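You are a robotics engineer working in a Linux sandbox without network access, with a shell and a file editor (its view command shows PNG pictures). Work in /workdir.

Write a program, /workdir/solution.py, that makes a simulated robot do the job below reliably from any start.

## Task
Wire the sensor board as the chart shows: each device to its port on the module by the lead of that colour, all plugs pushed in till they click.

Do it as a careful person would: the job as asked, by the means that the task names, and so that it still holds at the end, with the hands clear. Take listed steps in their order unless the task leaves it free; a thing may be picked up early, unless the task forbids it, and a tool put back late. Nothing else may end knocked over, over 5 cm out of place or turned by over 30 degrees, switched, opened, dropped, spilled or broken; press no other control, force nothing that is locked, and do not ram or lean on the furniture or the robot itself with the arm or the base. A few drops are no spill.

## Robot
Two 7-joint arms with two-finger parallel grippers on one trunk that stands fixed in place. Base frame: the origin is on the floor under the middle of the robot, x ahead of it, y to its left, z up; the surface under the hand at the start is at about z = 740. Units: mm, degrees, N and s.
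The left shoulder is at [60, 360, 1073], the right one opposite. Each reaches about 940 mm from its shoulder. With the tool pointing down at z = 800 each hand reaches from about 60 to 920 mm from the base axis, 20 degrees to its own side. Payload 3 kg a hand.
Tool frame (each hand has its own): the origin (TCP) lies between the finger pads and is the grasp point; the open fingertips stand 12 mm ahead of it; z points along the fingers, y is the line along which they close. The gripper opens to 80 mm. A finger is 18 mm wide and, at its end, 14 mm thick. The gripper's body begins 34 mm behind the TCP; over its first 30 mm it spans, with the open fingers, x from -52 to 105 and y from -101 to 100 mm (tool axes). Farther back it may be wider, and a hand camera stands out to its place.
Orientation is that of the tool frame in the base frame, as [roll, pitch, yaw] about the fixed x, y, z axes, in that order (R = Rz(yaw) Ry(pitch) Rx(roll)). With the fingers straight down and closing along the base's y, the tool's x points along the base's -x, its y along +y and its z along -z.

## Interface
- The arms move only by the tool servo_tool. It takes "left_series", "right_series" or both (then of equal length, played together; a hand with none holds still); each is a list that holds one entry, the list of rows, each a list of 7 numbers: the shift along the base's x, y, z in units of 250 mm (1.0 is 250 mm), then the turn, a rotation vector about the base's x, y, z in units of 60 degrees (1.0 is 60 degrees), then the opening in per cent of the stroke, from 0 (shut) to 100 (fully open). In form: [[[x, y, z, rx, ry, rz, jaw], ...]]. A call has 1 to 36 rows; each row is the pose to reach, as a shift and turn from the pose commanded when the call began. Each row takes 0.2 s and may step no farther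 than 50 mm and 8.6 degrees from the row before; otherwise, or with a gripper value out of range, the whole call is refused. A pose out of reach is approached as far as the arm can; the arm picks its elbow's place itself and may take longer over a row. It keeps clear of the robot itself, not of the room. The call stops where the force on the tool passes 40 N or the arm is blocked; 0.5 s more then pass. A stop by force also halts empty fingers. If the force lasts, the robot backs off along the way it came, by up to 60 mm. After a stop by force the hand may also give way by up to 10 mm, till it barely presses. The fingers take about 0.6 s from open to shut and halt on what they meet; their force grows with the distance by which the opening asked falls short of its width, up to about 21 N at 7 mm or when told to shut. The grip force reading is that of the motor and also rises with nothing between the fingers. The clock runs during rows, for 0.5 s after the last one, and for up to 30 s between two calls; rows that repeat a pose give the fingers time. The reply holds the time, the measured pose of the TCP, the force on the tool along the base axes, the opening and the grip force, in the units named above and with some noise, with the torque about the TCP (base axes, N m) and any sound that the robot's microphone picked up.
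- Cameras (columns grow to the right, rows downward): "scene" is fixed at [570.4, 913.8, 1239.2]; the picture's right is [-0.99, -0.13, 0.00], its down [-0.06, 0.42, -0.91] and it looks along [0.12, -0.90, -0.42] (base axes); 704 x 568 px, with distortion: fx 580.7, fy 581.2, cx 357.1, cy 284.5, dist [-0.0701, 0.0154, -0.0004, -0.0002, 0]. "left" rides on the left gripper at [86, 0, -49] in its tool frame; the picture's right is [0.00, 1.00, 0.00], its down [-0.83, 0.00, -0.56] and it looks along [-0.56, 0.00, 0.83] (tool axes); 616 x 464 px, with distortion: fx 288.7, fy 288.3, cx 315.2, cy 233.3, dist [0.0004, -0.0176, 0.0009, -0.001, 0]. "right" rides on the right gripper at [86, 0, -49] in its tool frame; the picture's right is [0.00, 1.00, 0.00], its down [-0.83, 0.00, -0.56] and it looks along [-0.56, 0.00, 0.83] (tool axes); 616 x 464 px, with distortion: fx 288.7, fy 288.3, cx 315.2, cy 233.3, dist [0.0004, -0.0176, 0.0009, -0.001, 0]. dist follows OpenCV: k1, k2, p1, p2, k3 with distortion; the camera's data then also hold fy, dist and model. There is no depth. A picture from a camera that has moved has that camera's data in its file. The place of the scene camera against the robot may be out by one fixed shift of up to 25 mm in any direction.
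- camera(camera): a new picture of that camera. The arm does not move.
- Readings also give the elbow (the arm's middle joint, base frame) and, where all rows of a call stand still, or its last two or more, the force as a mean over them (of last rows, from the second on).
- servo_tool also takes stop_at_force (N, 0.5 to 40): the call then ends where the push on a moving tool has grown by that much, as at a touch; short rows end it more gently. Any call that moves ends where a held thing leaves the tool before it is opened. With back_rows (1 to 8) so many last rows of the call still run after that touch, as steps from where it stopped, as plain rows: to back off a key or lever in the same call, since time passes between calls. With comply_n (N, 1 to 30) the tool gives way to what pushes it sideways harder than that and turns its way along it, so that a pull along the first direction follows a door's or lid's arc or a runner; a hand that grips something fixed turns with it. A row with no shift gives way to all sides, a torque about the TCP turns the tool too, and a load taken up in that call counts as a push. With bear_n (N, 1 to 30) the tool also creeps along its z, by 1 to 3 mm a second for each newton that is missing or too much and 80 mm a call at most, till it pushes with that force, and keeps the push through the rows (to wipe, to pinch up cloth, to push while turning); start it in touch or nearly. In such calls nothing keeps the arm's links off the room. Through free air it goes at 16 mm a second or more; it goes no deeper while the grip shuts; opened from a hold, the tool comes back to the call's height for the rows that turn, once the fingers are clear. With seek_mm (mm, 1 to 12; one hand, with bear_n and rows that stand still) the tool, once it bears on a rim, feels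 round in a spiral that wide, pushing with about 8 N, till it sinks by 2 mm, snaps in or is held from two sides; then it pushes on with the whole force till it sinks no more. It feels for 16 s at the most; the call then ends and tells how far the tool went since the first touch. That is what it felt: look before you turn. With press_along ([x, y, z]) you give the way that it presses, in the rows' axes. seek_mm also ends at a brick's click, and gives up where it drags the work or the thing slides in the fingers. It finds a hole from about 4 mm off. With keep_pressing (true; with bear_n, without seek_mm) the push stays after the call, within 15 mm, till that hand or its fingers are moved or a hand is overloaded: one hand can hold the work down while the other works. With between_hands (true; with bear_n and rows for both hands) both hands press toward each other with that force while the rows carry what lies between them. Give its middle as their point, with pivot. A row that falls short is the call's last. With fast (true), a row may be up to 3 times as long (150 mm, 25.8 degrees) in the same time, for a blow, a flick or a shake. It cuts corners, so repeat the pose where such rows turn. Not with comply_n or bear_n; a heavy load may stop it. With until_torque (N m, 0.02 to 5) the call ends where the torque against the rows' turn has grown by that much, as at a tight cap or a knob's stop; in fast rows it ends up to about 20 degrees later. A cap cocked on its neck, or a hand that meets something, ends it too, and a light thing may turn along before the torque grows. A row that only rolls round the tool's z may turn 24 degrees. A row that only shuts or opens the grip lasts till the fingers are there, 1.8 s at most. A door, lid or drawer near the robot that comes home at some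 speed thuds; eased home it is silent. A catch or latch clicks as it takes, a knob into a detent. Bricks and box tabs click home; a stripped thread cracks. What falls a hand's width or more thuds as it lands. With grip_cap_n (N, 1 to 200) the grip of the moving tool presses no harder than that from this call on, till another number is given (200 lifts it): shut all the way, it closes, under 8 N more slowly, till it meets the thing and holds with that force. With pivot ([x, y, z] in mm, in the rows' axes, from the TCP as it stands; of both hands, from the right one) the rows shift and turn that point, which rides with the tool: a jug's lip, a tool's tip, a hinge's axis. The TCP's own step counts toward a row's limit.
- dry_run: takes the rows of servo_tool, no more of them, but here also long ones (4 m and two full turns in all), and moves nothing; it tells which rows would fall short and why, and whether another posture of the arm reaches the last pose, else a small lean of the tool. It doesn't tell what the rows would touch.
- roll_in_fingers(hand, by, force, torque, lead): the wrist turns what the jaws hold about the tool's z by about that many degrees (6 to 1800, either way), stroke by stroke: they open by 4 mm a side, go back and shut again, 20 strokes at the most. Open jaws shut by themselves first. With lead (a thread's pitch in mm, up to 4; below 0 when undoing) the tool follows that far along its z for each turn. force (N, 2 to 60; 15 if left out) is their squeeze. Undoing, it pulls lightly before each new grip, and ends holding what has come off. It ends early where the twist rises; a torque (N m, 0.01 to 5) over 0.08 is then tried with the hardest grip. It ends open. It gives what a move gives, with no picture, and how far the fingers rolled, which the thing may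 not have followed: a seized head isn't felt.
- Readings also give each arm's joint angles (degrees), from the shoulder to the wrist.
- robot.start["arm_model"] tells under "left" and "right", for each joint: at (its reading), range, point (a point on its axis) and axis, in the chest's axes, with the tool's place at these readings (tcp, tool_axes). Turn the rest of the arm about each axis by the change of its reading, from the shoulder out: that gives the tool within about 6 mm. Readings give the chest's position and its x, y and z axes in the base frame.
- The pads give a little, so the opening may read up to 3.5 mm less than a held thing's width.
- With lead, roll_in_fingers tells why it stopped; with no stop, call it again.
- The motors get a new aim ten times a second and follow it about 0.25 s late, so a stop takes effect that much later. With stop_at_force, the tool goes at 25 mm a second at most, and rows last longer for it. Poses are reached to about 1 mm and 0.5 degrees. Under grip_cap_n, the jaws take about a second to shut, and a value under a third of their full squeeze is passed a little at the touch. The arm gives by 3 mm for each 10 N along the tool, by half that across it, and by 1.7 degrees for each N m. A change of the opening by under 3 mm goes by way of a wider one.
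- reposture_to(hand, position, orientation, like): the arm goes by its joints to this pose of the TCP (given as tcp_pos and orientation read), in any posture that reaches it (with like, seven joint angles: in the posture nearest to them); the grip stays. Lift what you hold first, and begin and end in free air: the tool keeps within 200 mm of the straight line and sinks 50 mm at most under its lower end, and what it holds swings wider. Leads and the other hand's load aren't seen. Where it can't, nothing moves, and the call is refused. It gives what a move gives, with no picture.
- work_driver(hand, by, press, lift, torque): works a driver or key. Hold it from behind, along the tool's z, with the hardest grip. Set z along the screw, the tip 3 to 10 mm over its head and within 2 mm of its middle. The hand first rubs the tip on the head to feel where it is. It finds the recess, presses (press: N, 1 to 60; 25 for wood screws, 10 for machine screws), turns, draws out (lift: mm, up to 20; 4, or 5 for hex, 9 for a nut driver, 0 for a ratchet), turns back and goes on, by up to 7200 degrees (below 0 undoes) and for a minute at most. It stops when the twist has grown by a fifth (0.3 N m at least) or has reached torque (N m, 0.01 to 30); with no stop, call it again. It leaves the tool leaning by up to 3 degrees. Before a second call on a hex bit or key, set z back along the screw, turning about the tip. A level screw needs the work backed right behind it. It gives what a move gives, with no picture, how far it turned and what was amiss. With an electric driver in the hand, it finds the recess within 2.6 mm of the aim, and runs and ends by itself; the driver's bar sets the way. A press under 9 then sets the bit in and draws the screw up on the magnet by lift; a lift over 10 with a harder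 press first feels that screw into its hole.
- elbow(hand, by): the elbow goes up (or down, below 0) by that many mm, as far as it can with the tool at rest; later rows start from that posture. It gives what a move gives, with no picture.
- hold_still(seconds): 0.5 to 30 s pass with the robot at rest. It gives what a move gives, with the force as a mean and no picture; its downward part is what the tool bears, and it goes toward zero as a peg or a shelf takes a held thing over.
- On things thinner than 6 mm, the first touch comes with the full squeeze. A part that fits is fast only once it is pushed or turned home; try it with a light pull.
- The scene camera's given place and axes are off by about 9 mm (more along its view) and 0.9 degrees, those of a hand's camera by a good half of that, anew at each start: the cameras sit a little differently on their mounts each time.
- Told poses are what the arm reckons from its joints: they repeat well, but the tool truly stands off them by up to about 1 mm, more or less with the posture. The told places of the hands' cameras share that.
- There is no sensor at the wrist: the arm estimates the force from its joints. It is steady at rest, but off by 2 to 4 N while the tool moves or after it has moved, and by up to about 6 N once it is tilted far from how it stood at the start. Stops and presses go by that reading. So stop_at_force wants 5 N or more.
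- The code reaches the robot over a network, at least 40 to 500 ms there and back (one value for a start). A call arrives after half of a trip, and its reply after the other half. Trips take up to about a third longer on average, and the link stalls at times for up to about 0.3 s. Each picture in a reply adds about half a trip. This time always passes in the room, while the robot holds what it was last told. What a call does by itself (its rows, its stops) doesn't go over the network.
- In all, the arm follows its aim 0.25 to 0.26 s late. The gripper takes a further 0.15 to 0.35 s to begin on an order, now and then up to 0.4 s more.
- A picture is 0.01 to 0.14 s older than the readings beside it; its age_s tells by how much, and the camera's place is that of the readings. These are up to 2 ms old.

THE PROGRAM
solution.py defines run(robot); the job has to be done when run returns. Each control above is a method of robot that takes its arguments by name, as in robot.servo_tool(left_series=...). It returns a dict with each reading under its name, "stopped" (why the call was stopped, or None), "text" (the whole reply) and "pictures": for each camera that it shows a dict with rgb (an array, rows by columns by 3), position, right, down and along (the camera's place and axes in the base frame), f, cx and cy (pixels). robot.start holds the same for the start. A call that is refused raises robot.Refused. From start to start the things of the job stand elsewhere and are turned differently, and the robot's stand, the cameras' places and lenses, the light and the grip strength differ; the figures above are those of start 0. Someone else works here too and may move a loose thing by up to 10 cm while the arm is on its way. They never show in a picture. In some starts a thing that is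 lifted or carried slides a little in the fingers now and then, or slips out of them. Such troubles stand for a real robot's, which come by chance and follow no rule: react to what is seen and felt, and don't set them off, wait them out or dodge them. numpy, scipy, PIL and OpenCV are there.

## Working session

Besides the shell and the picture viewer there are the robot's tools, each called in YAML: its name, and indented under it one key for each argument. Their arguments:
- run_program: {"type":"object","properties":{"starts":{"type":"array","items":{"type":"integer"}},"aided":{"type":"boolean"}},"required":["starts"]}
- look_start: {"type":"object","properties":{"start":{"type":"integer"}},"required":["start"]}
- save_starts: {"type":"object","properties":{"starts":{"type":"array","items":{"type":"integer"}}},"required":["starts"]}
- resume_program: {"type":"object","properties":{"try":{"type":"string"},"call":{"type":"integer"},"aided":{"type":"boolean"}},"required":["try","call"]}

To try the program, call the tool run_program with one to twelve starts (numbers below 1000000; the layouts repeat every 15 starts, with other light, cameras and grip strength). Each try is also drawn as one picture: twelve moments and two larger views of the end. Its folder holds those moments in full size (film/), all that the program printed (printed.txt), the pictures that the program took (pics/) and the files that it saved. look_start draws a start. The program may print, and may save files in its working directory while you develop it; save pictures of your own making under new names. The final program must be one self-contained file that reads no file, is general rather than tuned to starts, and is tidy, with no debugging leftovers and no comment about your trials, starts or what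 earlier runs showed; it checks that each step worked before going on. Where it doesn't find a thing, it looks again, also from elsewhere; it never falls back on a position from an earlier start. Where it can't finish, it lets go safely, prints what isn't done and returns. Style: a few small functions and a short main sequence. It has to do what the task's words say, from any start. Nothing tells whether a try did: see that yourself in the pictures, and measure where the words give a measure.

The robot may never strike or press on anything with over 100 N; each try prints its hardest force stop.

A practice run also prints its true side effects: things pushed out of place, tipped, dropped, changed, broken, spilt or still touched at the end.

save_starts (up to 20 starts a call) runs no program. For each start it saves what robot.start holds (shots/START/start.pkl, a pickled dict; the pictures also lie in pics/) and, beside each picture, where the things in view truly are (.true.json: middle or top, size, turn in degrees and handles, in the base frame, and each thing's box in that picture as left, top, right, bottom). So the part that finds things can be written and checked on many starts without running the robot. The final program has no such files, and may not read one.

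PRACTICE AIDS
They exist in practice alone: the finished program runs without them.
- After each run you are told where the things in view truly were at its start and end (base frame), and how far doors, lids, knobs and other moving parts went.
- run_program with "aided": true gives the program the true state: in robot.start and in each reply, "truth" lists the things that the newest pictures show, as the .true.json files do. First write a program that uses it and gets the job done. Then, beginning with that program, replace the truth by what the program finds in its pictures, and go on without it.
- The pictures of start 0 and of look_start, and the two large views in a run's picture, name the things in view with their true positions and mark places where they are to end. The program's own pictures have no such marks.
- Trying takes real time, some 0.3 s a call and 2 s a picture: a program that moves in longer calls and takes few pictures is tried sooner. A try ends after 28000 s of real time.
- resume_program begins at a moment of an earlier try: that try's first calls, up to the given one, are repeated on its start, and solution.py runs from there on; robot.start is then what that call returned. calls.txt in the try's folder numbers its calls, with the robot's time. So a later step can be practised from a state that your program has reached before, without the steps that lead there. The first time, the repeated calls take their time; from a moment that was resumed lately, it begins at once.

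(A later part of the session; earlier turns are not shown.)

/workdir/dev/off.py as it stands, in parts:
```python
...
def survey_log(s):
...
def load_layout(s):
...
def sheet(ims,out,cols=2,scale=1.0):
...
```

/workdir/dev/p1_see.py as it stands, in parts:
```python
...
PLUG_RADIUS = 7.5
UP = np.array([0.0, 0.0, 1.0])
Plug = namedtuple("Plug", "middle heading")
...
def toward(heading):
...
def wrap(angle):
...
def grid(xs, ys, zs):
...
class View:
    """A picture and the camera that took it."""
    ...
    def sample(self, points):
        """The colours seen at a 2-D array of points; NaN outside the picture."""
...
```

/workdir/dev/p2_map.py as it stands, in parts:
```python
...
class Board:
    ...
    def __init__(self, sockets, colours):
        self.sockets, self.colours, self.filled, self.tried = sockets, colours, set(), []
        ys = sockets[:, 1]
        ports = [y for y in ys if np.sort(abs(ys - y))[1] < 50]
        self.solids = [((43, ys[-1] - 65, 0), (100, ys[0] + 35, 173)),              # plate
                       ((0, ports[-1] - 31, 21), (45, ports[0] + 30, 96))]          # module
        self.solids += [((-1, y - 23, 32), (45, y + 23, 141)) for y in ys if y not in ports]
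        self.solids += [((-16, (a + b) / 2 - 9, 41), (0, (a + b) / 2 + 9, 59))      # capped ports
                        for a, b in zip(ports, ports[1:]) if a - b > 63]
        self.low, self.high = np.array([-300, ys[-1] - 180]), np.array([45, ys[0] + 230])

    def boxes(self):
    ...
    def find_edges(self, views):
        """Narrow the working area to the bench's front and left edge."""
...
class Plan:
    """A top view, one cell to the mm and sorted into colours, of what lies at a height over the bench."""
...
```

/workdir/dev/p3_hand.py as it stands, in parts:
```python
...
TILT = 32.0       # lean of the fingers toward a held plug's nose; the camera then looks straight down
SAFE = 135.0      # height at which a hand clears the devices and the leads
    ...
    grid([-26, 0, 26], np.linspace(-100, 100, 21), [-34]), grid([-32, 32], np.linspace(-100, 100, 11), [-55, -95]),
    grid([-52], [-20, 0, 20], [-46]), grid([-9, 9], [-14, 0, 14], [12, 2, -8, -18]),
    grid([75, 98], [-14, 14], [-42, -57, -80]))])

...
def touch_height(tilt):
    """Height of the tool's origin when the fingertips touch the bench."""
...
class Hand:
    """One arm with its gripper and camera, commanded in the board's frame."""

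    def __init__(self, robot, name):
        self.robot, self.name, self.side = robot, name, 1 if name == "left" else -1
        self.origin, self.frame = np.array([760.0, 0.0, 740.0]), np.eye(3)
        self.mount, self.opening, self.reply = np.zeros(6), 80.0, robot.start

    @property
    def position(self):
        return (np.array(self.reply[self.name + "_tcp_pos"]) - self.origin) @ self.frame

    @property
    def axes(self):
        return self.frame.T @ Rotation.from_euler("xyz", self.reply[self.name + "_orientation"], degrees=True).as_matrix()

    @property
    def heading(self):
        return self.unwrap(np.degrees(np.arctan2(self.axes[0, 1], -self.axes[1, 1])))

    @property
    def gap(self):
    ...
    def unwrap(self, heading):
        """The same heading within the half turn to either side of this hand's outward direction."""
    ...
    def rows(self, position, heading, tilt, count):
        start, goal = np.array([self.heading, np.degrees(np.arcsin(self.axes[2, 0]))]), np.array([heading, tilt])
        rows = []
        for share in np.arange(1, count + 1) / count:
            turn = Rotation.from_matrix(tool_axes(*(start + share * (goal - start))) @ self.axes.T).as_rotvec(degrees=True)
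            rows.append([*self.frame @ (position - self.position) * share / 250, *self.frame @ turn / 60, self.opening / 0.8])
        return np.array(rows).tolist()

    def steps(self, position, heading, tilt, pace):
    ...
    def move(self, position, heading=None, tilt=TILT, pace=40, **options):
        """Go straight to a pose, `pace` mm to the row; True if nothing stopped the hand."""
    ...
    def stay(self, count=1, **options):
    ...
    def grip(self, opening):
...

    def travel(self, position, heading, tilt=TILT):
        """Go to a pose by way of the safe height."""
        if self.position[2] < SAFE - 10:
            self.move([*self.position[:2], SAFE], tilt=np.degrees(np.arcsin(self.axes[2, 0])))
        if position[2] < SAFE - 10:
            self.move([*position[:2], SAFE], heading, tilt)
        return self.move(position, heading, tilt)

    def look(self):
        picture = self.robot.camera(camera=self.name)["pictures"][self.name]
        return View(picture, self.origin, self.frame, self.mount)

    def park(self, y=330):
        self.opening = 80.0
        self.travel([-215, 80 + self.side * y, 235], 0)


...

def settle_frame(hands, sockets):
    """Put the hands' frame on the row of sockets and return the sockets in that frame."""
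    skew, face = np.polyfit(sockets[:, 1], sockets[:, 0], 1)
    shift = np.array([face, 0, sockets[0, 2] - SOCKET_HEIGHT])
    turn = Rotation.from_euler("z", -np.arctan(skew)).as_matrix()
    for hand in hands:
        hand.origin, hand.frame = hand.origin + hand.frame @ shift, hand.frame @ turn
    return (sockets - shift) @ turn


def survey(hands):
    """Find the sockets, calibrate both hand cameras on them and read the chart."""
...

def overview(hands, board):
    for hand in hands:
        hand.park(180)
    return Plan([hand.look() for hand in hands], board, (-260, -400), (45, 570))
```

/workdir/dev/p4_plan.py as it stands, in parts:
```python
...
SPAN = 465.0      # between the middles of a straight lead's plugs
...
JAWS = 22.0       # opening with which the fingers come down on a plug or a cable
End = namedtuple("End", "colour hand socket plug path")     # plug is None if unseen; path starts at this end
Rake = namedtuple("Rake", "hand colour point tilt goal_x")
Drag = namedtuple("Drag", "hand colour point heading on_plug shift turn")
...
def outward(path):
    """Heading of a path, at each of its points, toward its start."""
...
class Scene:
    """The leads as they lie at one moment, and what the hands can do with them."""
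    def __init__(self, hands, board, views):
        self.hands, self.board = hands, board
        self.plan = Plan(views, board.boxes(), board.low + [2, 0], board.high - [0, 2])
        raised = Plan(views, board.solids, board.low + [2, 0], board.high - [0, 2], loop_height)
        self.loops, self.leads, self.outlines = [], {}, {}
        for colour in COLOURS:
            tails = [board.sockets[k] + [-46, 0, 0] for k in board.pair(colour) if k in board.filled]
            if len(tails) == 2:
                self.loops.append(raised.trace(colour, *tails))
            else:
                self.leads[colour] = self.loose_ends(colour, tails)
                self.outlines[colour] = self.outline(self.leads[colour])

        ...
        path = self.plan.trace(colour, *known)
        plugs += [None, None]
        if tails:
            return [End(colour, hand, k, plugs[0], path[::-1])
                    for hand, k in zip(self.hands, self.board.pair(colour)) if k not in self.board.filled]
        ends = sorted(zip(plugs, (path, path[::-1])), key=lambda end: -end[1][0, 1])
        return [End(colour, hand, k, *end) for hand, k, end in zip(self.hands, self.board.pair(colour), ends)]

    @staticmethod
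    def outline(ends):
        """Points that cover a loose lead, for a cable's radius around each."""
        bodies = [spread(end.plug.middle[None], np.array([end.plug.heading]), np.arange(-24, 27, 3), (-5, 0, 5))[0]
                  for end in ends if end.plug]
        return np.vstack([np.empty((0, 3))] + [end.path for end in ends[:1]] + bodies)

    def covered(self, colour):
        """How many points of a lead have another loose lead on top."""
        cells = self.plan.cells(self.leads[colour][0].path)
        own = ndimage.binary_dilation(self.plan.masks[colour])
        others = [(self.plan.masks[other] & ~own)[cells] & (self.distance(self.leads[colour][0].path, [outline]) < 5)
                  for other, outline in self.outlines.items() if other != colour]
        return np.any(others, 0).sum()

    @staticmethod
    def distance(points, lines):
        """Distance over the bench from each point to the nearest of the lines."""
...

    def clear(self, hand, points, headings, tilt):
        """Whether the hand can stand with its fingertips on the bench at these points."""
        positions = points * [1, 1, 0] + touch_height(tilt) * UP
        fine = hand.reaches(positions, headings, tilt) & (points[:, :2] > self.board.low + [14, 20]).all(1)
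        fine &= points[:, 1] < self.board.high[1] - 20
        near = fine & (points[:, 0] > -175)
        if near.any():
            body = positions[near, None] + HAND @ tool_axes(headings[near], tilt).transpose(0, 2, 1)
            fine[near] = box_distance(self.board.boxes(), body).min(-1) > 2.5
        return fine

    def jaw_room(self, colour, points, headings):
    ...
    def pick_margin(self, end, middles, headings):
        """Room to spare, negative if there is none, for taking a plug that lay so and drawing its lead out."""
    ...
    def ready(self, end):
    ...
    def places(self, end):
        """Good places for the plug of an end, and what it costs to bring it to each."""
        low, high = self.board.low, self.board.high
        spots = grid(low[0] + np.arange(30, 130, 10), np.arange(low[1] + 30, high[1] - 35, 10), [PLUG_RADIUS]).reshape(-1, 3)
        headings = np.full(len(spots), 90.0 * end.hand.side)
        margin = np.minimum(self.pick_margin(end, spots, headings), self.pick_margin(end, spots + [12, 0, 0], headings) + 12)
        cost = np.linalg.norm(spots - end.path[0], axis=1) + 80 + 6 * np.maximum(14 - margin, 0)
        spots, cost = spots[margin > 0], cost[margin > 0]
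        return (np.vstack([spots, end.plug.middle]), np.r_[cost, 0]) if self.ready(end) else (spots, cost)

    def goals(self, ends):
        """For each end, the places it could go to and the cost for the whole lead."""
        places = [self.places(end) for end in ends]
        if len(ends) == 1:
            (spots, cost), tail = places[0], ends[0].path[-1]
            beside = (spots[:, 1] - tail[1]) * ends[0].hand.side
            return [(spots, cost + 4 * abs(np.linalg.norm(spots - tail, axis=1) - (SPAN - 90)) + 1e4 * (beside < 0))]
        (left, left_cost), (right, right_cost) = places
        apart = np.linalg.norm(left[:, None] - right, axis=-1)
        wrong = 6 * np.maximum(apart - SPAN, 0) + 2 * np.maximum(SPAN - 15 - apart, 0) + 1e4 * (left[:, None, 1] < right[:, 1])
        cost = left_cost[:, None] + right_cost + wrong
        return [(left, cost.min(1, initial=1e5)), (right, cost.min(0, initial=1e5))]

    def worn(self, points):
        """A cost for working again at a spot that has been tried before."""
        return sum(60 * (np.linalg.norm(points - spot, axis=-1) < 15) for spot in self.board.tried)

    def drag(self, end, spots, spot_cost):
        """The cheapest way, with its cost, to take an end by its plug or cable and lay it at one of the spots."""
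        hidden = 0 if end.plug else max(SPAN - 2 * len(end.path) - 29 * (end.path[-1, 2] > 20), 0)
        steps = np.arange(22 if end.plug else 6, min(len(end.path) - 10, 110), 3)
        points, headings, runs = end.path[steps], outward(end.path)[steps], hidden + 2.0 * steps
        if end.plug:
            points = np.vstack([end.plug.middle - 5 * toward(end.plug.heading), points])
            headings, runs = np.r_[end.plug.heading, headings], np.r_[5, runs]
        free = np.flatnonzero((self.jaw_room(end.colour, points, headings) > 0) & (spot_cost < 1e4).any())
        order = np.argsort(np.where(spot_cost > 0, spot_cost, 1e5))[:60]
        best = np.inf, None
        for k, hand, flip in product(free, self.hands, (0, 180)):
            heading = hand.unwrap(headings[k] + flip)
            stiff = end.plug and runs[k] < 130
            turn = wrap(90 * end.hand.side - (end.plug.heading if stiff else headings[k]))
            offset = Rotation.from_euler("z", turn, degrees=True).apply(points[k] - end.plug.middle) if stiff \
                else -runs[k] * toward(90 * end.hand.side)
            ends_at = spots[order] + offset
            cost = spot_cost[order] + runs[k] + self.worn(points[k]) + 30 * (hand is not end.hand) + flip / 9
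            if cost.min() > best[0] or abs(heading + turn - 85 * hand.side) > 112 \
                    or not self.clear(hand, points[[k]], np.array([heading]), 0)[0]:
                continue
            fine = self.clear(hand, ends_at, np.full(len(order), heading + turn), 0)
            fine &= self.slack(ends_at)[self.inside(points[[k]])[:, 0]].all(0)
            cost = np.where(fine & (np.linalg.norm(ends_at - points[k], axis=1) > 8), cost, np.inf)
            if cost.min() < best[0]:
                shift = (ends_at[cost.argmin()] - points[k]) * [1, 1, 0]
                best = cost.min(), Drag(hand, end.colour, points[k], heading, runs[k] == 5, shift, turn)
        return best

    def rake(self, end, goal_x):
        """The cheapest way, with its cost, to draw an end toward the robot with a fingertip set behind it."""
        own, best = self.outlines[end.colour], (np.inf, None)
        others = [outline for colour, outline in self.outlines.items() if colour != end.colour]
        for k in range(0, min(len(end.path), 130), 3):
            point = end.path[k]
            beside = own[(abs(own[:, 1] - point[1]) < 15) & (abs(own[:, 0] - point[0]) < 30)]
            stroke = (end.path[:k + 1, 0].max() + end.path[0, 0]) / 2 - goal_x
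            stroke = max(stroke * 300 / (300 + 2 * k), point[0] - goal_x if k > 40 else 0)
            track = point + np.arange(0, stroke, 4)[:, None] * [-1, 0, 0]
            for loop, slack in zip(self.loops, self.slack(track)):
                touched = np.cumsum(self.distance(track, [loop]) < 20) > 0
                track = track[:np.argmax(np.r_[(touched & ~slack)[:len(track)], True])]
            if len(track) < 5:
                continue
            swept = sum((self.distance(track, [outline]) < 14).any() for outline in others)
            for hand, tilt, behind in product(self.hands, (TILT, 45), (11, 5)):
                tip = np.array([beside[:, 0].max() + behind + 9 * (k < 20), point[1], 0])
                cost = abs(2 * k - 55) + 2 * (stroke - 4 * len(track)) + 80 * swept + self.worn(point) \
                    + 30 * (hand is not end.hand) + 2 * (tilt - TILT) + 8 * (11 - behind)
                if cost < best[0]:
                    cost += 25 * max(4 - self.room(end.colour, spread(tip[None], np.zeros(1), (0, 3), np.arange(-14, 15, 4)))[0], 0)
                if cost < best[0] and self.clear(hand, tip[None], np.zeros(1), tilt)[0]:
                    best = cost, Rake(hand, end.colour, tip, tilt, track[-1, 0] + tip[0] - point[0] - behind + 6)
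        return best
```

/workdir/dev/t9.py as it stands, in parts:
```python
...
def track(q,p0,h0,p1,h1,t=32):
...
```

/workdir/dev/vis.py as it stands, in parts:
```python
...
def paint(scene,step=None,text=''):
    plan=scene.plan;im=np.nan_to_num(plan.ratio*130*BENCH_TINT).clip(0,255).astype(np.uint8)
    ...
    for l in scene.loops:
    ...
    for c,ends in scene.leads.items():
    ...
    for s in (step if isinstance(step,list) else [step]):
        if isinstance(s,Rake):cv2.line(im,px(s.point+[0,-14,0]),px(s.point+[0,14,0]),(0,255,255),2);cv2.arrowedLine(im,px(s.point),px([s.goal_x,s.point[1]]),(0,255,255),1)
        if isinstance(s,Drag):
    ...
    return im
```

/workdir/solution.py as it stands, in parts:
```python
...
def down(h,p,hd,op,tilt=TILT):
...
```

View /workdir/v/a.png

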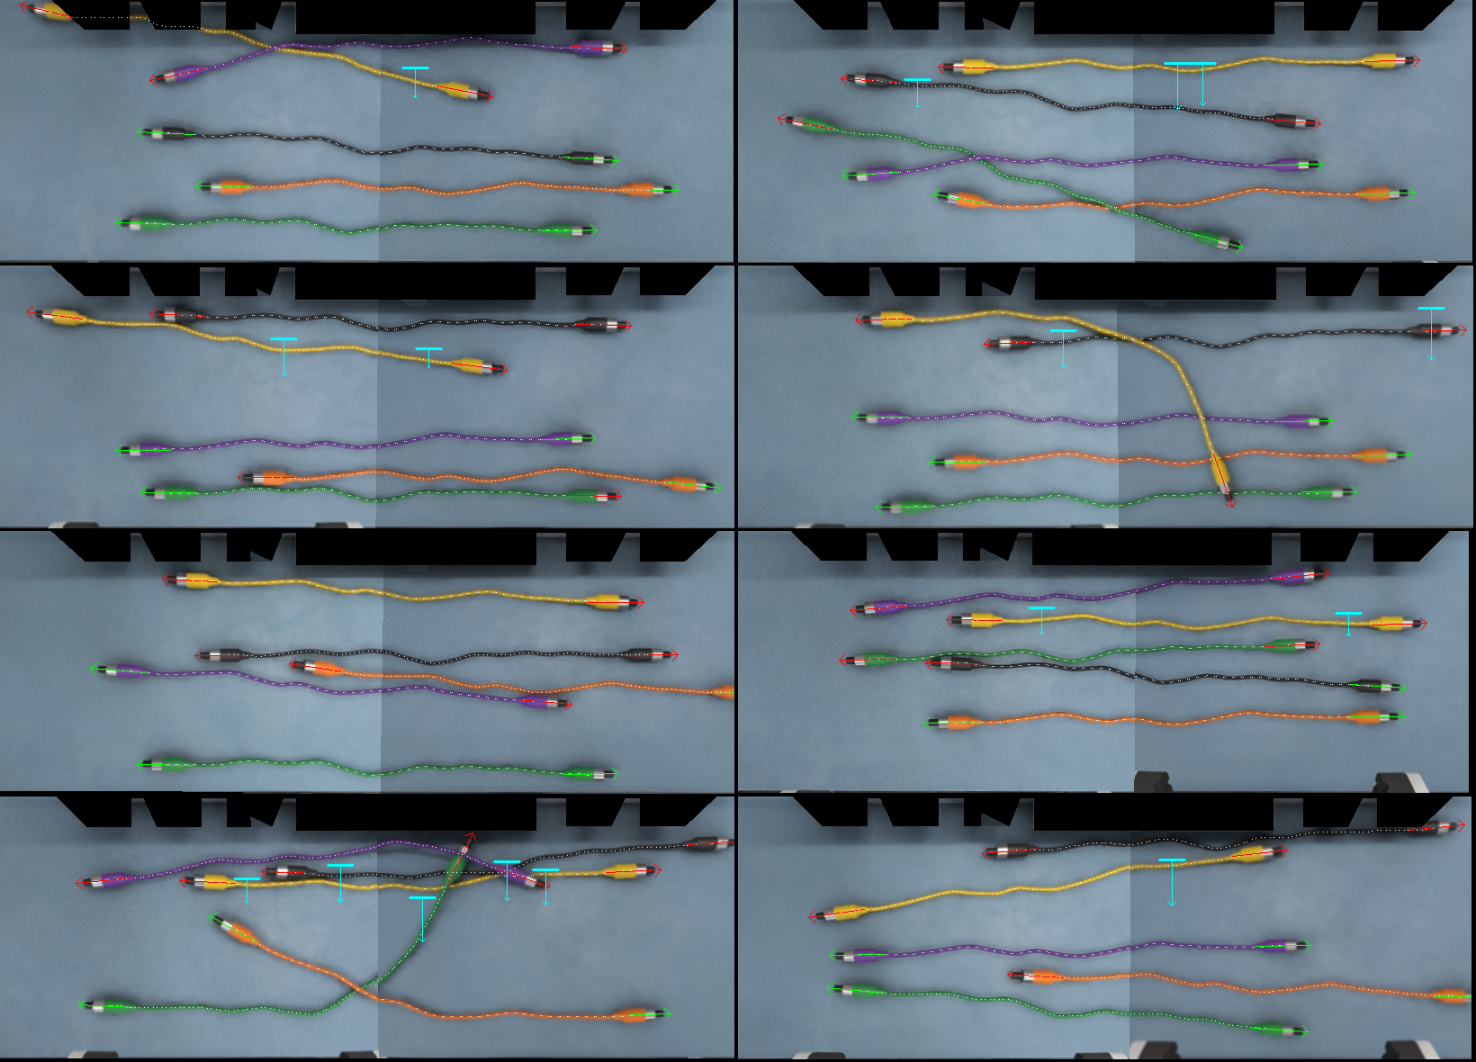

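View /workdir/v/b.png

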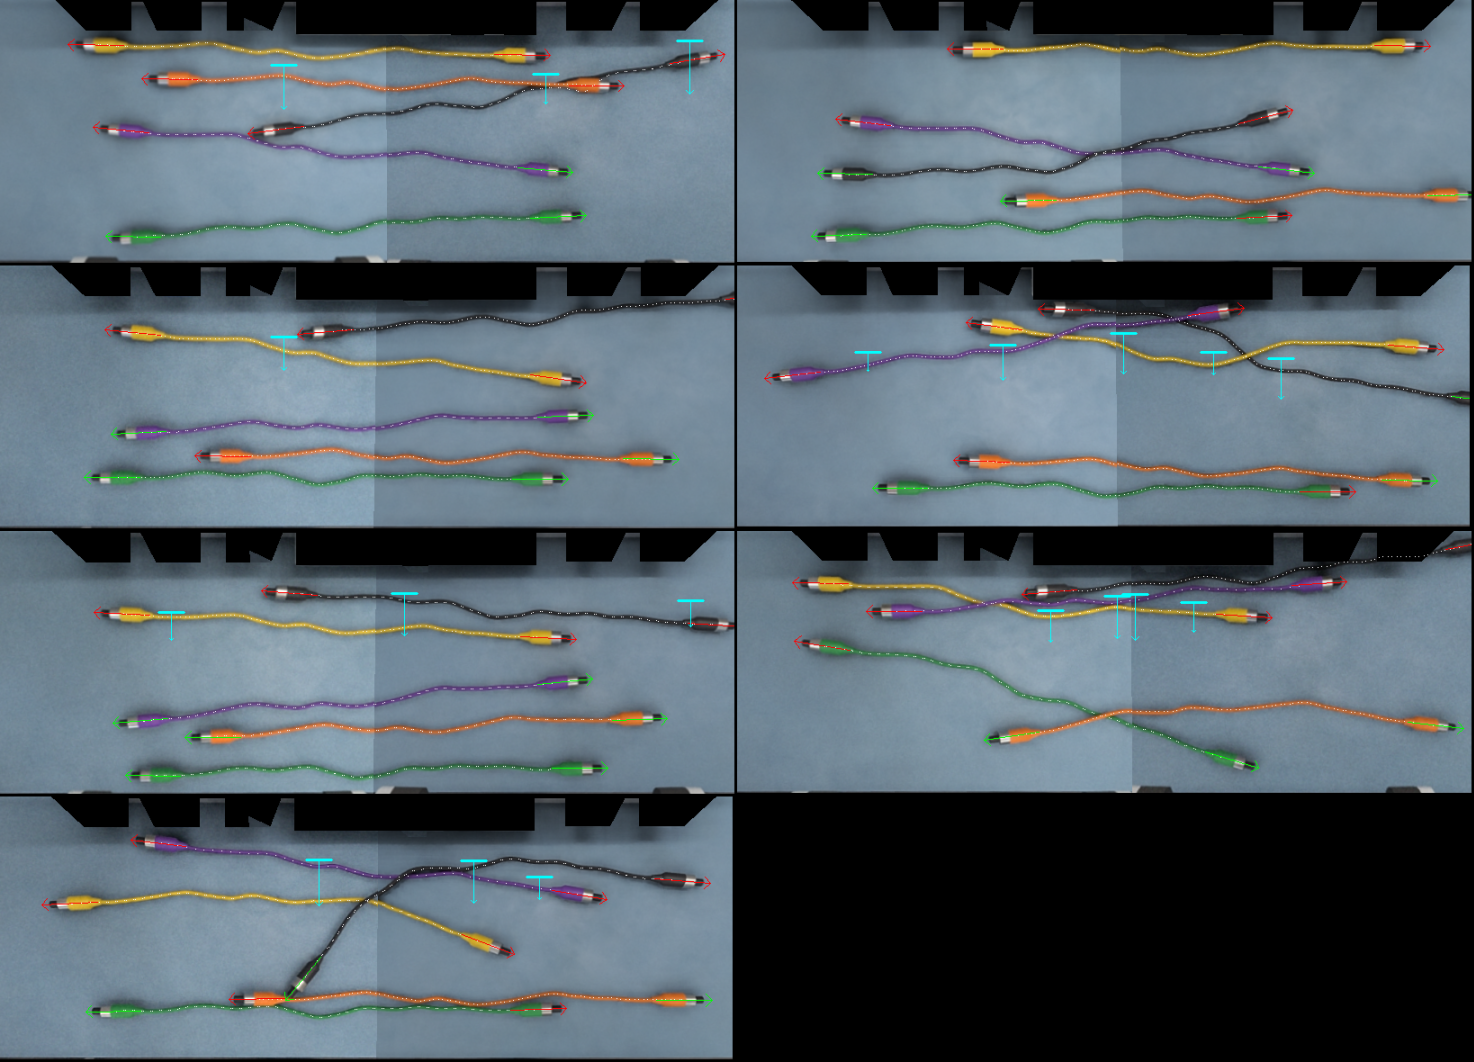

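```bash
cd /workdir; cat > dev/t14.py <<'EOF'
exec(open('dev/off.py').read())
s=9;hands,board,views=load_layout(s);O=hands[0].origin
S,ml,mr=pickle.load(open('/workdir/dev/cal.pkl','rb'))[s]
L=[(t,c,View(r['pictures'][c],O,np.eye(3),ml if c=='left' else mr)) for t,c,r in survey_log(s) if c!='scene']
for t,c,v in L:print(t,c,v.position,v.axes[:,2])
print(board.sockets[:,1]);board.find_edges(views)
for s in (9,8,0,7,13):
    hands,board,views=load_layout(s);board.find_edges(views);sc=Scene(hands,board,views)
    c=max(sc.leads,key=lambda c:sc.leads[c][0].path[:,0].mean());print(s,c,[(int(p[1]),int(p[0])) for p in sc.leads[c][0].path[::12]])
EOF
python3 dev/t14.py; python3 - <<'EOF'
import json
T=json.load(open('/workdir/shots/9/pics/000_scene.true.json'))['things']
for t in T:
    if 'plug' not in t['name']:print(t['name'],t.get('centre'),t.get('size'))
EOF
```

```text
cal0 right [-263.1  -84.5  220.7] [ 0.7  0.  -0.7]
cal1 right [-187.1  -84.1  114.1] [ 0.9  0.  -0.5]
cal2 right [-168.4   68.9  142.2] [ 0.6 -0.5 -0.7]
cal3 right [-174.8 -240.9  142.4] [ 0.6  0.5 -0.7]
cal4 right [-146.3  -83.9  252.4] [ 0.4 -0.  -0.9]
cal5 right [-141.7  -95.7  222.9] [ 0.1  0.  -1. ]
home right [-127.3 -106.1  307.8] [-0. -0. -1.]
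cal0 left [-260.9  230.8  226. ] [ 0.7 -0.  -0.7]
cal1 left [-186.8  229.9  120.4] [ 0.9 -0.  -0.5]
cal2 left [-170.7   76.1  147.2] [ 0.6  0.5 -0.6]
cal3 left [-169.2  384.7  147.8] [ 0.6 -0.5 -0.6]
cal4 left [-143.1  230.8  256.5] [ 0.4 -0.  -0.9]
chart left [-105.3  130.8  329.5] [ 1.  -0.  -0.2]
cal5 left [-146.4  229.2  225.7] [ 0.1  0.  -1. ]
home left [-132.2  259.2  310.9] [-0.  0. -1.]
[ 375.1  303.3  231.4  150.7  108.9   66.8  -17.4  -59.4 -144.3 -219.3]
9 yellow [(238, -10), (214, -10), (190, -11), (166, -9), (142, -6), (118, -4), (95, -8), (71, -11), (47, -10), (23, -11), (0, -15), (-24, -15), (-47, -11), (-71, -5), (-94, -4), (-118, -5), (-142, -7), (-166, -8), (-190, -7), (-214, -6)]
8 yellow [(395, -5), (371, -6), (347, -7), (323, -6), (299, -5), (276, -3), (252, -7), (228, -12), (204, -13), (181, -15), (157, -19), (133, -18), (109, -15), (86, -11), (62, -9), (38, -12), (14, -14), (-9, -16), (-33, -17), (-57, -17)]
0 yellow [(449, 31), (428, 25), (404, 25), (380, 25), (356, 24), (333, 19), (310, 15), (286, 14), (262, 9), (239, 5), (217, -3), (193, -9), (170, -12), (146, -16), (122, -20), (100, -29), (77, -36), (54, -42), (31, -49), (7, -53)]
7 black [(198, -15), (174, -14), (150, -13), (127, -9), (103, -7), (79, -8), (55, -7), (32, -3), (8, -5), (-14, -11), (-38, -11), (-61, -5), (-85, -1), (-109, 0), (-132, 3), (-156, 4), (-180, 5), (-204, 6), (-228, 7), (-252, 7)]
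13 black [(154, -23), (130, -22), (106, -20), (83, -15), (59, -14), (35, -13), (11, -11), (-11, -6), (-35, -8), (-59, -12), (-83, -10), (-105, -2), (-128, 3), (-152, 5), (-175, 10), (-199, 12), (-223, 15), (-247, 16), (-270, 20), (-294, 25)]
yellow lead [757.0, 5.0, 743.0] None
green lead [559.0, 155.0, 743.0] None
purple lead [648.0, 130.0, 743.0] None
orange lead [590.0, -53.0, 743.0] None
black lead [634.0, 150.0, 745.0] None
```

```bash
cd /workdir; cat > dev/t14.py <<'EOF'
exec(open('dev/off.py').read())
s=9;hands,board,views=load_layout(s);O=hands[0].origin
S,ml,mr=pickle.load(open('/workdir/dev/cal.pkl','rb'))[s]
L={(t,c[0]):View(r['pictures'][c],O,np.eye(3),ml if c=='left' else mr) for t,c,r in survey_log(s) if c!='scene'}
def front(v,y0,y1):
    P=grid([0],np.arange(y1,y0,-.5),np.arange(190,-10,-.5)).transpose(1,0,2)
    im=np.nan_to_num(v.sample(P)).astype(np.uint8).copy()
    for z in range(0,190,20):cv2.line(im,(0,(190-z)*2),(12,(190-z)*2),(255,0,0),1);cv2.putText(im,str(z),(14,(190-z)*2+4),0,.35,(255,0,0),1)
    for y in range(-300,450,20):cv2.line(im,((y1-y)*2,390),((y1-y)*2,400),(255,0,0),1);y%40 or cv2.putText(im,str(y),((y1-y)*2-10,386),0,.35,(255,0,0),1)
    return im
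sheet([np.hstack([front(L['cal0','l'],80,440),front(L['cal0','r'],-280,80)]),np.hstack([L['cal3','l'].rgb[:330],L['cal2','r'].rgb[:330]]).astype(np.uint8)],'v/a.png',1)
EOF
python3 dev/t14.py
```

```text
(no output)
```

View /workdir/v/a.png

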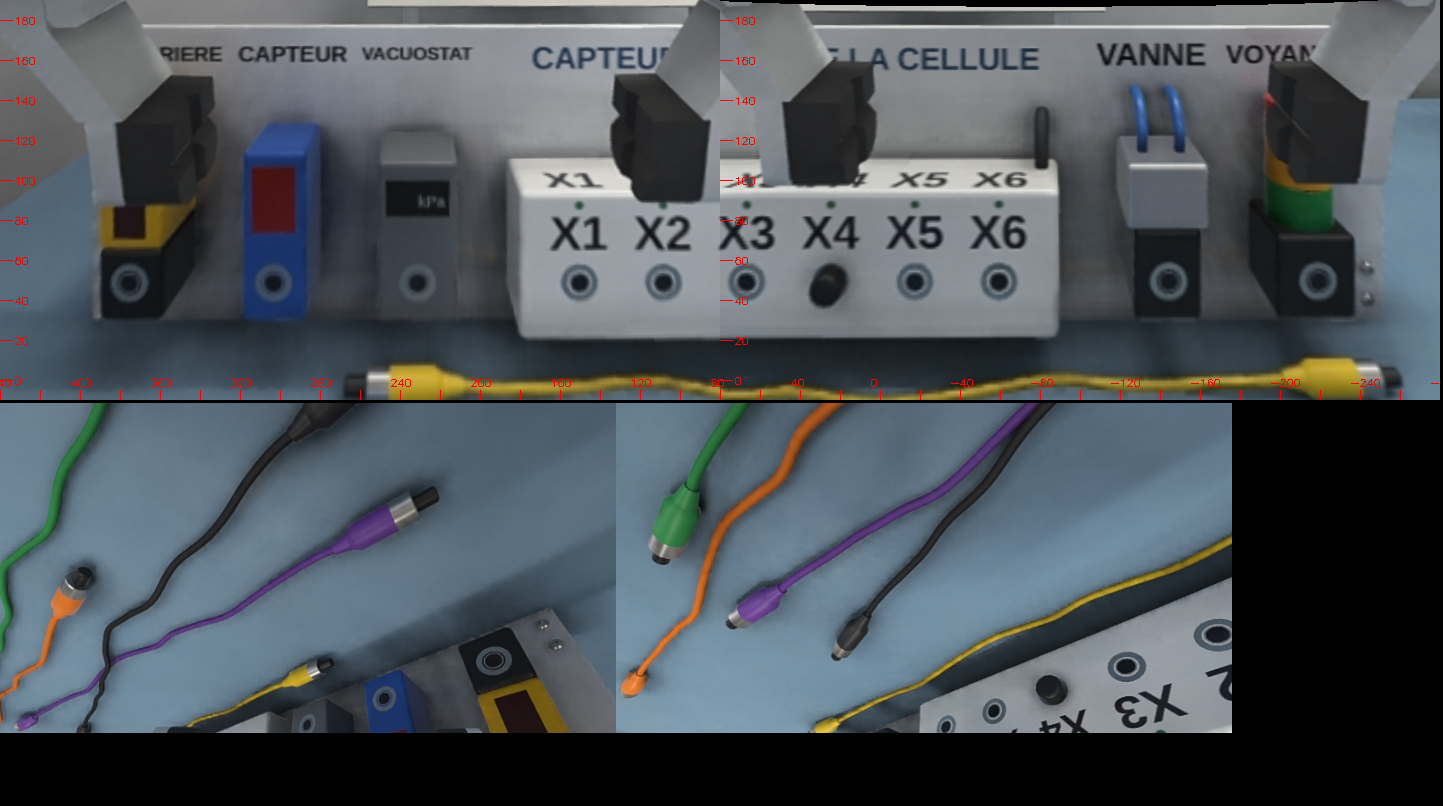

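```bash
cd /workdir; python3 - <<'EOF'
p='dev/p2_map.py';s=open(p).read()
s=s.replace("((0, ports[-1] - 31, 21), (45, ports[0] + 30, 96))]","((0, ports[-1] - 32, 22), (45, ports[0] + 30, 95))]")
s=s.replace("((-1, y - 23, 32), (45, y + 23, 141))","((0, y - 19, 31), (45, y + 19, 141))")
s=s.replace("((-16, (a + b) / 2 - 9, 41), (0, (a + b) / 2 + 9, 59))","((-15, (a + b) / 2 - 8, 41), (0, (a + b) / 2 + 8, 57))")
open(p,'w').write(s)
p='dev/p3_hand.py';s=open(p).read()
s=s.replace("grid([-9, 9], [-14, 0, 14], [12, 2, -8, -18]),\n    grid([75, 98], [-14, 14], [-42, -57, -80]))])","grid([-9, 9], [-14, 0, 14], np.arange(12, -20, -3)),\n    grid([0], [-14, 0, 14], [0])[:, None] + [(74, 0, -57), (98, 0, -41), (115, 0, -66)])])")
a=s.index("    def park(");b=s.index("def settle_frame")
s=s[:a]+'''    def rise(self):
        if self.position[2] < SAFE - 15:
            self.move([*self.position[:2], SAFE], tilt=self.tilt)

    def station(self, out):
        """A place high over the bench's front, `out` from the board's middle on this hand's side."""
        return np.array([-215, 80 + self.side * out, 235])

    def park(self):
        self.rise()
        if np.linalg.norm(self.position - self.station(330)) > 10:
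            self.move(self.station(330), 0)


def move_both(hands, poses, pace=25, **options):
    """Move the hands together, each to its (position, heading); True if nothing stopped them."""
    moves = [(hand, np.array(position, float), heading) for hand, (position, heading) in zip(hands, poses)]
    count = max(hand.steps(position, heading, TILT, pace) for hand, position, heading in moves)
    reply = hands[0].robot.servo_tool(**{hand.name + "_series": [hand.rows(position, heading, TILT, count)]
                                         for hand, position, heading in moves}, **options)
    for hand in hands:
        hand.reply = reply
    return not reply["stopped"]


'''+s[b:]
a=s.index("    def travel(");b=s.index("    def look(")
s=s[:a]+s[b:]
s=s.replace("np.degrees(np.arcsin(self.axes[2, 0]))","self.tilt")
s=s.replace('''    @property
    def gap(self):''','''    @property
    def tilt(self):
        return np.degrees(np.arcsin(self.axes[2, 0]))

    @property
    def gap(self):''')
s=s[:s.index("def overview")]+'''def overview(hands):
    """A picture from each hand, together covering the bench in front of the board."""
    for hand in hands:
        hand.rise()
    move_both(hands, [(hand.station(180), 0) for hand in hands], pace=40)
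    return [hand.look() for hand in hands]
'''
open(p,'w').write(s)

p='dev/p4_plan.py';s=open(p).read()
s=s.replace("board.high - [0, 2])\n        raised","board.high - [0, 2], 4.0)\n        raised")
a=s.index("    def covered(");b=s.index("    @staticmethod\n    def distance")
s=s[:a]+'''    def covered(self, colour):
        """How many other loose leads lie over a lead: where two cross, the lower one's colour is broken."""
        def broken(one, by):
            outline = self.outlines[one]
            return (~self.plan.masks[one][self.plan.cells(outline)] & self.plan.masks[by][self.plan.cells(outline)]
                    & (self.distance(outline, [self.outlines[by]]) < 4)).sum()
        return sum(broken(colour, other) > broken(other, colour) for other in self.outlines if other != colour)

'''+s[b:]
s=s.replace('''    def clear(self, hand, points, headings, tilt):''','''    def clear(self, hand, points, headings, tilt, margin=2.5):''').replace(".min(-1) > 2.5",".min(-1) > margin")
s=s.replace('''        spots, cost = spots[margin > 0], cost[margin > 0]
        return (np.vstack([spots, end.plug.middle]), np.r_[cost, 0]) if self.ready(end) else (spots, cost)
''','''        return spots[margin > 0], cost[margin > 0]
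''')
a=s.index("    def goals(");b=s.index("    def worn(")
s=s[:a]+'''    def goals(self, end):
        """The places an end could go to, each with a cost that includes what the other end then needs."""
        spots, cost = self.places(end)
        other = next((other for other in self.leads[end.colour] if other is not end), None)

        def apart(points):
            offsets = spots[:, None] - points
            return np.linalg.norm(offsets, axis=-1) * np.sign(offsets[..., 1] * end.hand.side)

        if other is None:
            return spots, cost + 4 * abs(apart(end.path[-1:])[:, 0] - (SPAN - 90))
        trail, headings = other.path[8:110:4], outward(other.path)[8:110:4]
        towed = 6 * abs(apart(trail[self.pick_margin(other, trail, headings) > 4]) - SPAN).min(1, initial=1e3)
        if self.ready(end):
            return spots, cost + towed
        places, further = self.places(other)
        if self.ready(other):
            places, further = np.vstack([places, other.plug.middle]), np.r_[further, 0]
        further = further + 6 * np.maximum(apart(places) - SPAN, 0) + 2 * np.maximum(SPAN - 15 - apart(places), 0)
        return spots, cost + np.minimum(towed, further.min(1, initial=600))

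'''+s[b:]
s=s.replace('''        free = np.flatnonzero((self.jaw_room(end.colour, points, headings) > 0) & (spot_cost < 1e4).any())
        order = np.argsort(np.where(spot_cost > 0, spot_cost, 1e5))[:60]
''','''        free = np.flatnonzero((self.jaw_room(end.colour, points, headings) > 0) & (spot_cost < 2000).any())
        order = np.argsort(spot_cost)[:80]
''')
s=s.replace('''            cost = np.where(fine & (np''','''            cost += np.maximum((points[k, 1] - ends_at[:, 1]) * end.hand.side - 20, 0)
            cost = np.where(fine & (np''')
s=s.replace("product(self.hands, (TILT, 45), (11, 5))","product(self.hands, (TILT, 45), (11, 8, 6))")
s=s.replace("self.clear(hand, tip[None], np.zeros(1), tilt)[0]","self.clear(hand, tip[None] - [2, 0, 0], np.zeros(1), tilt, 0.7)[0]")
s=s.replace("for k in range(0, min(len(end.path), 130), 3):","for k in range(0, min(len(end.path), 170), 2):")
s=s.replace('Rake = namedtuple("Rake", "hand colour point tilt goal_x")','Rake = namedtuple("Rake", "hand colour point behind tilt goal_x")')
s=s.replace("Rake(hand, end.colour, tip, tilt, track[-1, 0] + tip[0] - point[0] - behind + 6)","Rake(hand, end.colour, point, tip[0] - point[0], tilt, track[-1, 0] + tip[0] - point[0] - behind + 6)")
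s+='''
    def comb(self, leads):
        """A rake for the foremost end that lies too near the board to be reached once plugs stand out of it."""
        deep = [end for ends in leads for end in ends if end.path[:60, 0].max() > -62]
        for end in deep:
            behind = sum(other.hand is end.hand for other in deep[deep.index(end) + 1:])
            cost, rake = self.rake(end, -82 - 18 * behind)
            if cost < 600:
                return rake

    def improve(self, ends):
        """The best step, with its cost, toward having both plugs of a lead ready to be taken."""
        goals = [self.goals(end) for end in ends]
        least = min(cost.min(initial=1e4) for _, cost in goals)
        options = [self.drag(end, spots, cost - least) for end, (spots, cost) in zip(ends, goals)]
        rakes = [self.rake(end, self.board.low[0] + 55) for end in ends if not self.ready(end)]
        return min(options + [(cost + 90, rake) for cost, rake in rakes], key=lambda option: option[0])

    def next_step(self):
        """A Rake, a Drag, the list of ends to plug in, or None if nothing can be done."""
        leads = sorted(filter(None, self.leads.values()), key=lambda ends: (len(ends), ends[0].path[:, 0].mean()))
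        under = [self.covered(ends[0].colour) for ends in leads]
        top = [ends for ends, count in zip(leads, under) if count == min(under)]
        step = self.comb(leads) or next((ends for ends in top if all(map(self.ready, ends))), None)
        if step or not leads:
            return step
        options = [(cost + 60 * rank + 400 * (count - min(under)), step)
                   for rank, (count, (cost, step)) in enumerate(zip(under, map(self.improve, leads)))]
        return min(options, key=lambda option: option[0])[1]
'''
s=s.replace("deep[deep.index(end) + 1:]","deep[k + 1:]").replace("        for end in deep:\n","        for k, end in enumerate(deep):\n")
open(p,'w').write(s)
p='dev/vis.py';s=open(p).read()
s=s.replace("cv2.line(im,px(s.point+[0,-14,0]),px(s.point+[0,14,0])","cv2.line(im,px(s.point+[s.behind,-14,0]),px(s.point+[s.behind,14,0])")
open(p,'w').write(s)
EOF
cat > dev/p5_act.py <<'EOF'


# ---------------------------------------------------------------- doing it

def look_closely(hand, board, point, heading, height):
    """A plan of the surroundings of a point, from straight above it."""
    hand.rise()
    hand.move([*(point - 45 * toward(heading))[:2], SAFE], heading)
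    low, high = np.maximum(point[:2] - 65, board.low + 2), np.minimum(point[:2] + 65, board.high - 2)
    return Plan([hand.look()], board.boxes(), low, high, height)


def find_plug(hand, board, colour, point, heading):
    """The plug that was seen at this point, as it lies now; None if it has gone."""
    plugs = look_closely(hand, board, point, heading, PLUG_RADIUS).plugs(colour)
    return next((plug for plug in plugs if np.linalg.norm(plug.middle - point) < 18), None)


def find_cable(hand, board, colour, point, heading):
    """The cable's middle and its heading (either way along it) near this point; None if it has gone."""
    plan = look_closely(hand, board, point, heading, 2.5)
    cells = plan.points[plan.masks[colour] & (np.linalg.norm(plan.points - point, axis=-1) < 13)]
    if len(cells) > 30:
        along = np.linalg.svd(cells - cells.mean(0), full_matrices=False)[2][0]
        return Plug(cells.mean(0), np.degrees(np.arctan2(along[1], along[0])))


def touch_bench(hand, tilt):
    """Lower the fingers onto the bench; False if something else is under them."""
    level = touch_height(tilt)
    spot = [*hand.position[:2], level - 4]
    for _ in range(2):
        hand.move(spot, tilt=tilt, pace=1.5, stop_at_force=6)
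        if hand.position[2] < level + 2.2:
            return True
    return False


def grasp(hand, point, heading, tilt, thinnest, thickest):
    """Take what lies on the bench at a point; True if the jaws then show the right thickness."""
    hand.opening = JAWS
    hand.move([*point[:2], 70], heading, tilt)
    hand.move([*point[:2], touch_height(tilt) + 18], heading, tilt)
    if touch_bench(hand, tilt):
        hand.grip(0)
    return thinnest < hand.gap < thickest


def let_go(hand):
    hand.grip(JAWS + 4)
    hand.rise()


def rake(board, step):
    """Set the shut fingers behind a lead and draw it toward the robot."""
    hand, point, tilt = step.hand, step.point, step.tilt
    hand.opening = 0.0
    cable = find_cable(hand, board, step.colour, point, 0)
    if cable is None:
        return
    x, y, level = cable.middle[0] + step.behind - 2, point[1], touch_height(tilt)
    hand.move([x - 22, y, 100], 0, tilt)
    hand.move([x - 22, y, level + 22], 0, tilt)
    hand.move([x, y, level + np.clip(-8 - x, 1, 17)], 0, tilt, pace=3, stop_at_force=6)
    touch_bench(hand, tilt)
    hand.move(hand.position + [-3, 0, 1], 0, tilt)
    hand.move([step.goal_x - 2, y, hand.position[2]], 0, tilt, pace=5, stop_at_force=8)
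    hand.move(hand.position + [0, 0, 25], 0, tilt)


def drag(board, step):
    """Take a lead by its plug or cable, slide it over the bench and put it down."""
    hand = step.hand
    found = (find_plug if step.on_plug else find_cable)(hand, board, step.colour, step.point, step.heading)
    if found is None:
        return
    heading = step.heading + wrap(2 * (found.heading - step.heading)) / 2
    point = found.middle - 5 * step.on_plug * toward(found.heading)
    if grasp(hand, point, heading, 0, *((11, 16) if step.on_plug else (0.8, 9))):
        level = hand.position[2]
        hand.move(hand.position + 6 * UP, heading, 0)
        hand.move(hand.position + step.shift, heading + step.turn, 0, pace=5, stop_at_force=8)
        hand.move([*hand.position[:2], level + 0.5], tilt=0, pace=3, stop_at_force=6)
    let_go(hand)


def pick(board, end):
    """Take the plug of an end so that the hand can push it into a socket."""
    hand = end.hand
    plug = find_plug(hand, board, end.colour, end.plug.middle, hand.unwrap(end.plug.heading))
    return bool(plug) and grasp(hand, plug.middle - 9 * toward(plug.heading), hand.unwrap(plug.heading), TILT, 12.5, 15.5)


def draw_out(board, ends):
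    """Lift a lead, slip it out from under the wired loops and bring its plugs before the board."""
    hands = [end.hand for end in ends]
    move_both(hands, [([*hand.position[:2], 75], hand.heading) for hand in hands], pace=15)
    if len(ends) == 2:
        middle = (hands[0].position[1] + hands[1].position[1]) / 2
        ys = [middle + hand.side * (SPAN - 30) / 2 for hand in hands]
        move_both(hands, [([board.low[0] - 50, y, 75], 90 * hand.side) for hand, y in zip(hands, ys)], pace=10)
        move_both(hands, [([board.low[0] - 50, y, 170], 90 * hand.side) for hand, y in zip(hands, ys)])
    first = ends[0]
    y = board.sockets[first.socket, 1]
    move_both(hands, [([-180, y - first.hand.side * 280 * k, 170], 10 * k * hand.side) for k, hand in enumerate(hands)])


def plug_in(board, end):
    """Push the held plug into its socket; True once it has clicked."""
    hand, socket = end.hand, board.sockets[end.socket]
    hand.move(socket + [-100, 0, 70], 0, pace=25)
    in_hand(hand, end)  # DEBUG
    for lift in (0, -3, 3):
        if hand.gap < 10:
            return False
        hand.move(socket + [-57, 0, 7.8 + lift], 0, pace=15)
        hand.move(socket + [-44, 0, 7.8 + lift], 0, pace=4, stop_at_force=8)
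        hand.stay(4, bear_n=15, seek_mm=5, press_along=[1, 0, 0])
        if "snap" in hand.reply["text"].partition("heard")[2]:
            return True
    hand.move(socket + [-70, 0, 7.8], 0, pace=5)
    return False


def wire(board, ends):
    """Take up the loose ends of a lead and plug them in, the one farther from the board's middle first."""
    ends = sorted(ends, key=lambda end: -abs(board.sockets[end.socket, 1] - board.sockets[:, 1].mean()))
    if not all(pick(board, end) for end in ends):
        for end in ends:
            let_go(end.hand)
        return
    draw_out(board, ends)
    for end in ends:
        if plug_in(board, end):
            board.filled.add(end.socket)
        end.hand.grip(28)
        end.hand.move(end.hand.position + [-15, 0, 80])
        end.hand.park()


def run(robot):
    hands = [Hand(robot, "left"), Hand(robot, "right")]
    board = survey(hands)
    board.find_edges(overview(hands))
    for _ in range(45):
        step = Scene(hands, board, overview(hands)).next_step()
        if step is None:
            break
        busy = step[0].hand if isinstance(step, list) else step.hand
        for hand in hands:
            if hand is not busy or isinstance(step, list):
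                hand.park()
        if isinstance(step, list):
            wire(board, step)
        else:
            board.tried.append(step.point)
            (rake if isinstance(step, Rake) else drag)(board, step)
    if len(board.filled) < 10:
        print("not done:", sorted(set(range(10)) - board.filled))
EOF
cat > dev/dbg.py <<'EOF'
_F=[];_N=[0]
def log(*a):
    if not _F:_F.append(open('log.txt','w'))
    print(*a,file=_F[0],flush=True)
def save(im,tag):
    Image.fromarray(im).save('d%02d_%s.jpg'%(_N[0],tag),quality=88)
_servo=Hand.servo
def _heard(r):return ' '.join(l for l in r['text'].split('\n') if l.startswith('heard'))[:50]
def _why(r):return (r['stopped'] or '').split('): ')[-1][:44]
def _logged(self,rows,**o):
    goal=self.position+np.array(rows[-1][:3])@self.frame*250
    ok=_servo(self,rows,**o);r=self.reply;n=self.name;_C[0]+=1
    err=np.linalg.norm(goal-self.position)
    log('  %d %s'%(_C[0],n[0]),self.position,'h%.0f'%self.heading,'E%.1f'%err,'F',np.round(r[n+'_force']).astype(int),'g%.1f'%self.gap,'q',np.round(r[n+'_joint angles']).astype(int),_why(r),_heard(r),'FAR' if err>4 and ok else '')
    return ok
Hand.servo=_logged;_C=[0]
_look=Hand.look
def _looked(self):
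    _C[0]+=1;return _look(self)
Hand.look=_looked
_both=move_both
def move_both(hands,poses,pace=25,**k):
    ok=_both(hands,poses,pace,**k);r=hands[0].reply;_C[0]+=1
    errs=[np.linalg.norm(h.position-p[0]) for h,p in zip(hands,poses)]
    log('  %d both'%_C[0],*[str(h.position)+' h%.0f E%.1f g%.1f F%s'%(h.heading,e,h.gap,np.round(r[h.name+'_force']).astype(int)) for h,e in zip(hands,errs)],_why(r),_heard(r),'FAR' if max(errs)>4 and ok else '')
    return ok
def _pack(v):
    d=dict(v.__dict__);d['rgb']=cv2.imencode('.png',v.rgb.astype(np.uint8))[1];return d
_init=Scene.__init__
def _inited(self,hands,board,views):
    _N[0]+=1
    pickle.dump((dict(board.__dict__),[(h.origin,h.frame,h.mount) for h in hands],[_pack(v) for v in views]),open('s%02d.pkl'%_N[0],'wb'))
    _init(self,hands,board,views)
Scene.__init__=_inited
_next=Scene.next_step
def _stepped(self):
    s=_next(self);t=describe(s)
    log('STEP',_N[0],'call',_C[0],'t%.0f'%max(h.reply['t'] for h in self.hands),t,'filled',sorted(self.board.filled));save(paint(self,s,'%d %s'%(_N[0],t)),'step');return s
Scene.next_step=_stepped
def in_hand(hand,end):
    v=hand.look();pickle.dump((_pack(v),hand.position,hand.axes,end.colour),open('h%02d%s.pkl'%(_N[0],hand.name[0]),'wb'))
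EOF
cat >> dev/vis.py <<'EOF'
def describe(s):
    if isinstance(s,Rake):return 'rake %s %s (%d,%d) +%d t%d to %d'%(s.hand.name[0],s.colour,*s.point[:2],s.behind,s.tilt,s.goal_x)
    if isinstance(s,Drag):return 'drag %s %s %s (%d,%d) h%d by (%d,%d) %d'%(s.hand.name[0],s.colour,'plug' if s.on_plug else 'cable',*s.point[:2],s.heading,*s.shift[:2],s.turn)
    return 'wire %s %d'%(s[0].colour,len(s)) if s else 'none'
EOF
cat > mk.sh <<'EOF'
cd /workdir; cat dev/p1_see.py dev/p2_map.py dev/p3_hand.py dev/p4_plan.py dev/p5_act.py dev/vis.py dev/dbg.py $@ > solution.py; python3 -m py_compile solution.py
EOF
cat > dev/t13.py <<'EOF'
exec(open('dev/off.py').read())
for s in range(15):
    hands,board,views=load_layout(s);board.find_edges(views);t0=time.time()
    sc=Scene(hands,board,views);t1=time.time()
    miss=[]
    for c,ends in sc.leads.items():
        for e in ends:
            if e.path[:60,0].max()>-62:
                cost,r=sc.rake(e,-85)
                if cost>250:miss.append(c[0]+e.hand.name[0]+'%.0f'%cost)
    t2=time.time();st=describe(sc.next_step());t3=time.time();im=[sc.improve(e) for e in sc.leads.values()]
    print(s,''.join('%s%d'%(c[0],sc.covered(c)) for c,e in sc.leads.items()),*miss,st,'%.1f %.1f %.1f'%(t1-t0,t3-t2,time.time()-t3))
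EOF
sh mk.sh; python3 dev/t13.py
```

```text
0 y1o0g0p0b0 yl344 rake l purple (-28,265) +14 t45 to -75 2.6 0.1 2.1
1 y0o1g1p0b0 rake l black (-48,304) +8 t45 to -90 2.6 0.1 1.9
2 y0o0g0p0b0 rake l yellow (-34,267) +9 t32 to -88 2.6 0.2 2.1
3 y1o1g0p1b1 rake l yellow (-11,266) +12 t45 to -72 2.5 0.1 1.5
4 y0o0g0p0b0 rake l yellow (-11,195) +11 t45 to -73 2.5 0.2 2.1
5 y0o0g0p0b0 pr283 rake l yellow (-53,180) +11 t32 to -83 2.5 0.1 2.3
6 y2o0g2p0b3 rake r green (-73,20) +40 t32 to -130 2.6 0.1 2.5
7 y0o0g0p0b0 brinf rake r yellow (-30,21) +12 t32 to -91 2.7 0.1 2.6
8 y0o0g0p0b1 rake r black (-22,-257) +24 t45 to -92 2.7 0.1 2.7
9 y0o0g0p1b0 rake l yellow (-9,190) +6 t45 to -63 2.6 0.2 2.0
10 y0o0g0p0b0 br276 rake l yellow (-36,265) +11 t32 to -90 2.8 0.1 2.2
11 y1o0g0p0b2 rake l black (-70,-97) +13 t32 to -122 2.7 0.3 2.7
12 y0o0g0p0b0 rake l yellow (-50,313) +11 t45 to -88 3.0 0.1 2.1
13 y1o0g1p0b0 brinf rake l yellow (-16,339) +11 t45 to -93 3.0 0.1 3.1
14 y1o0g0p1b0 rake r black (-39,-183) +14 t32 to -74 2.8 0.1 2.3
```

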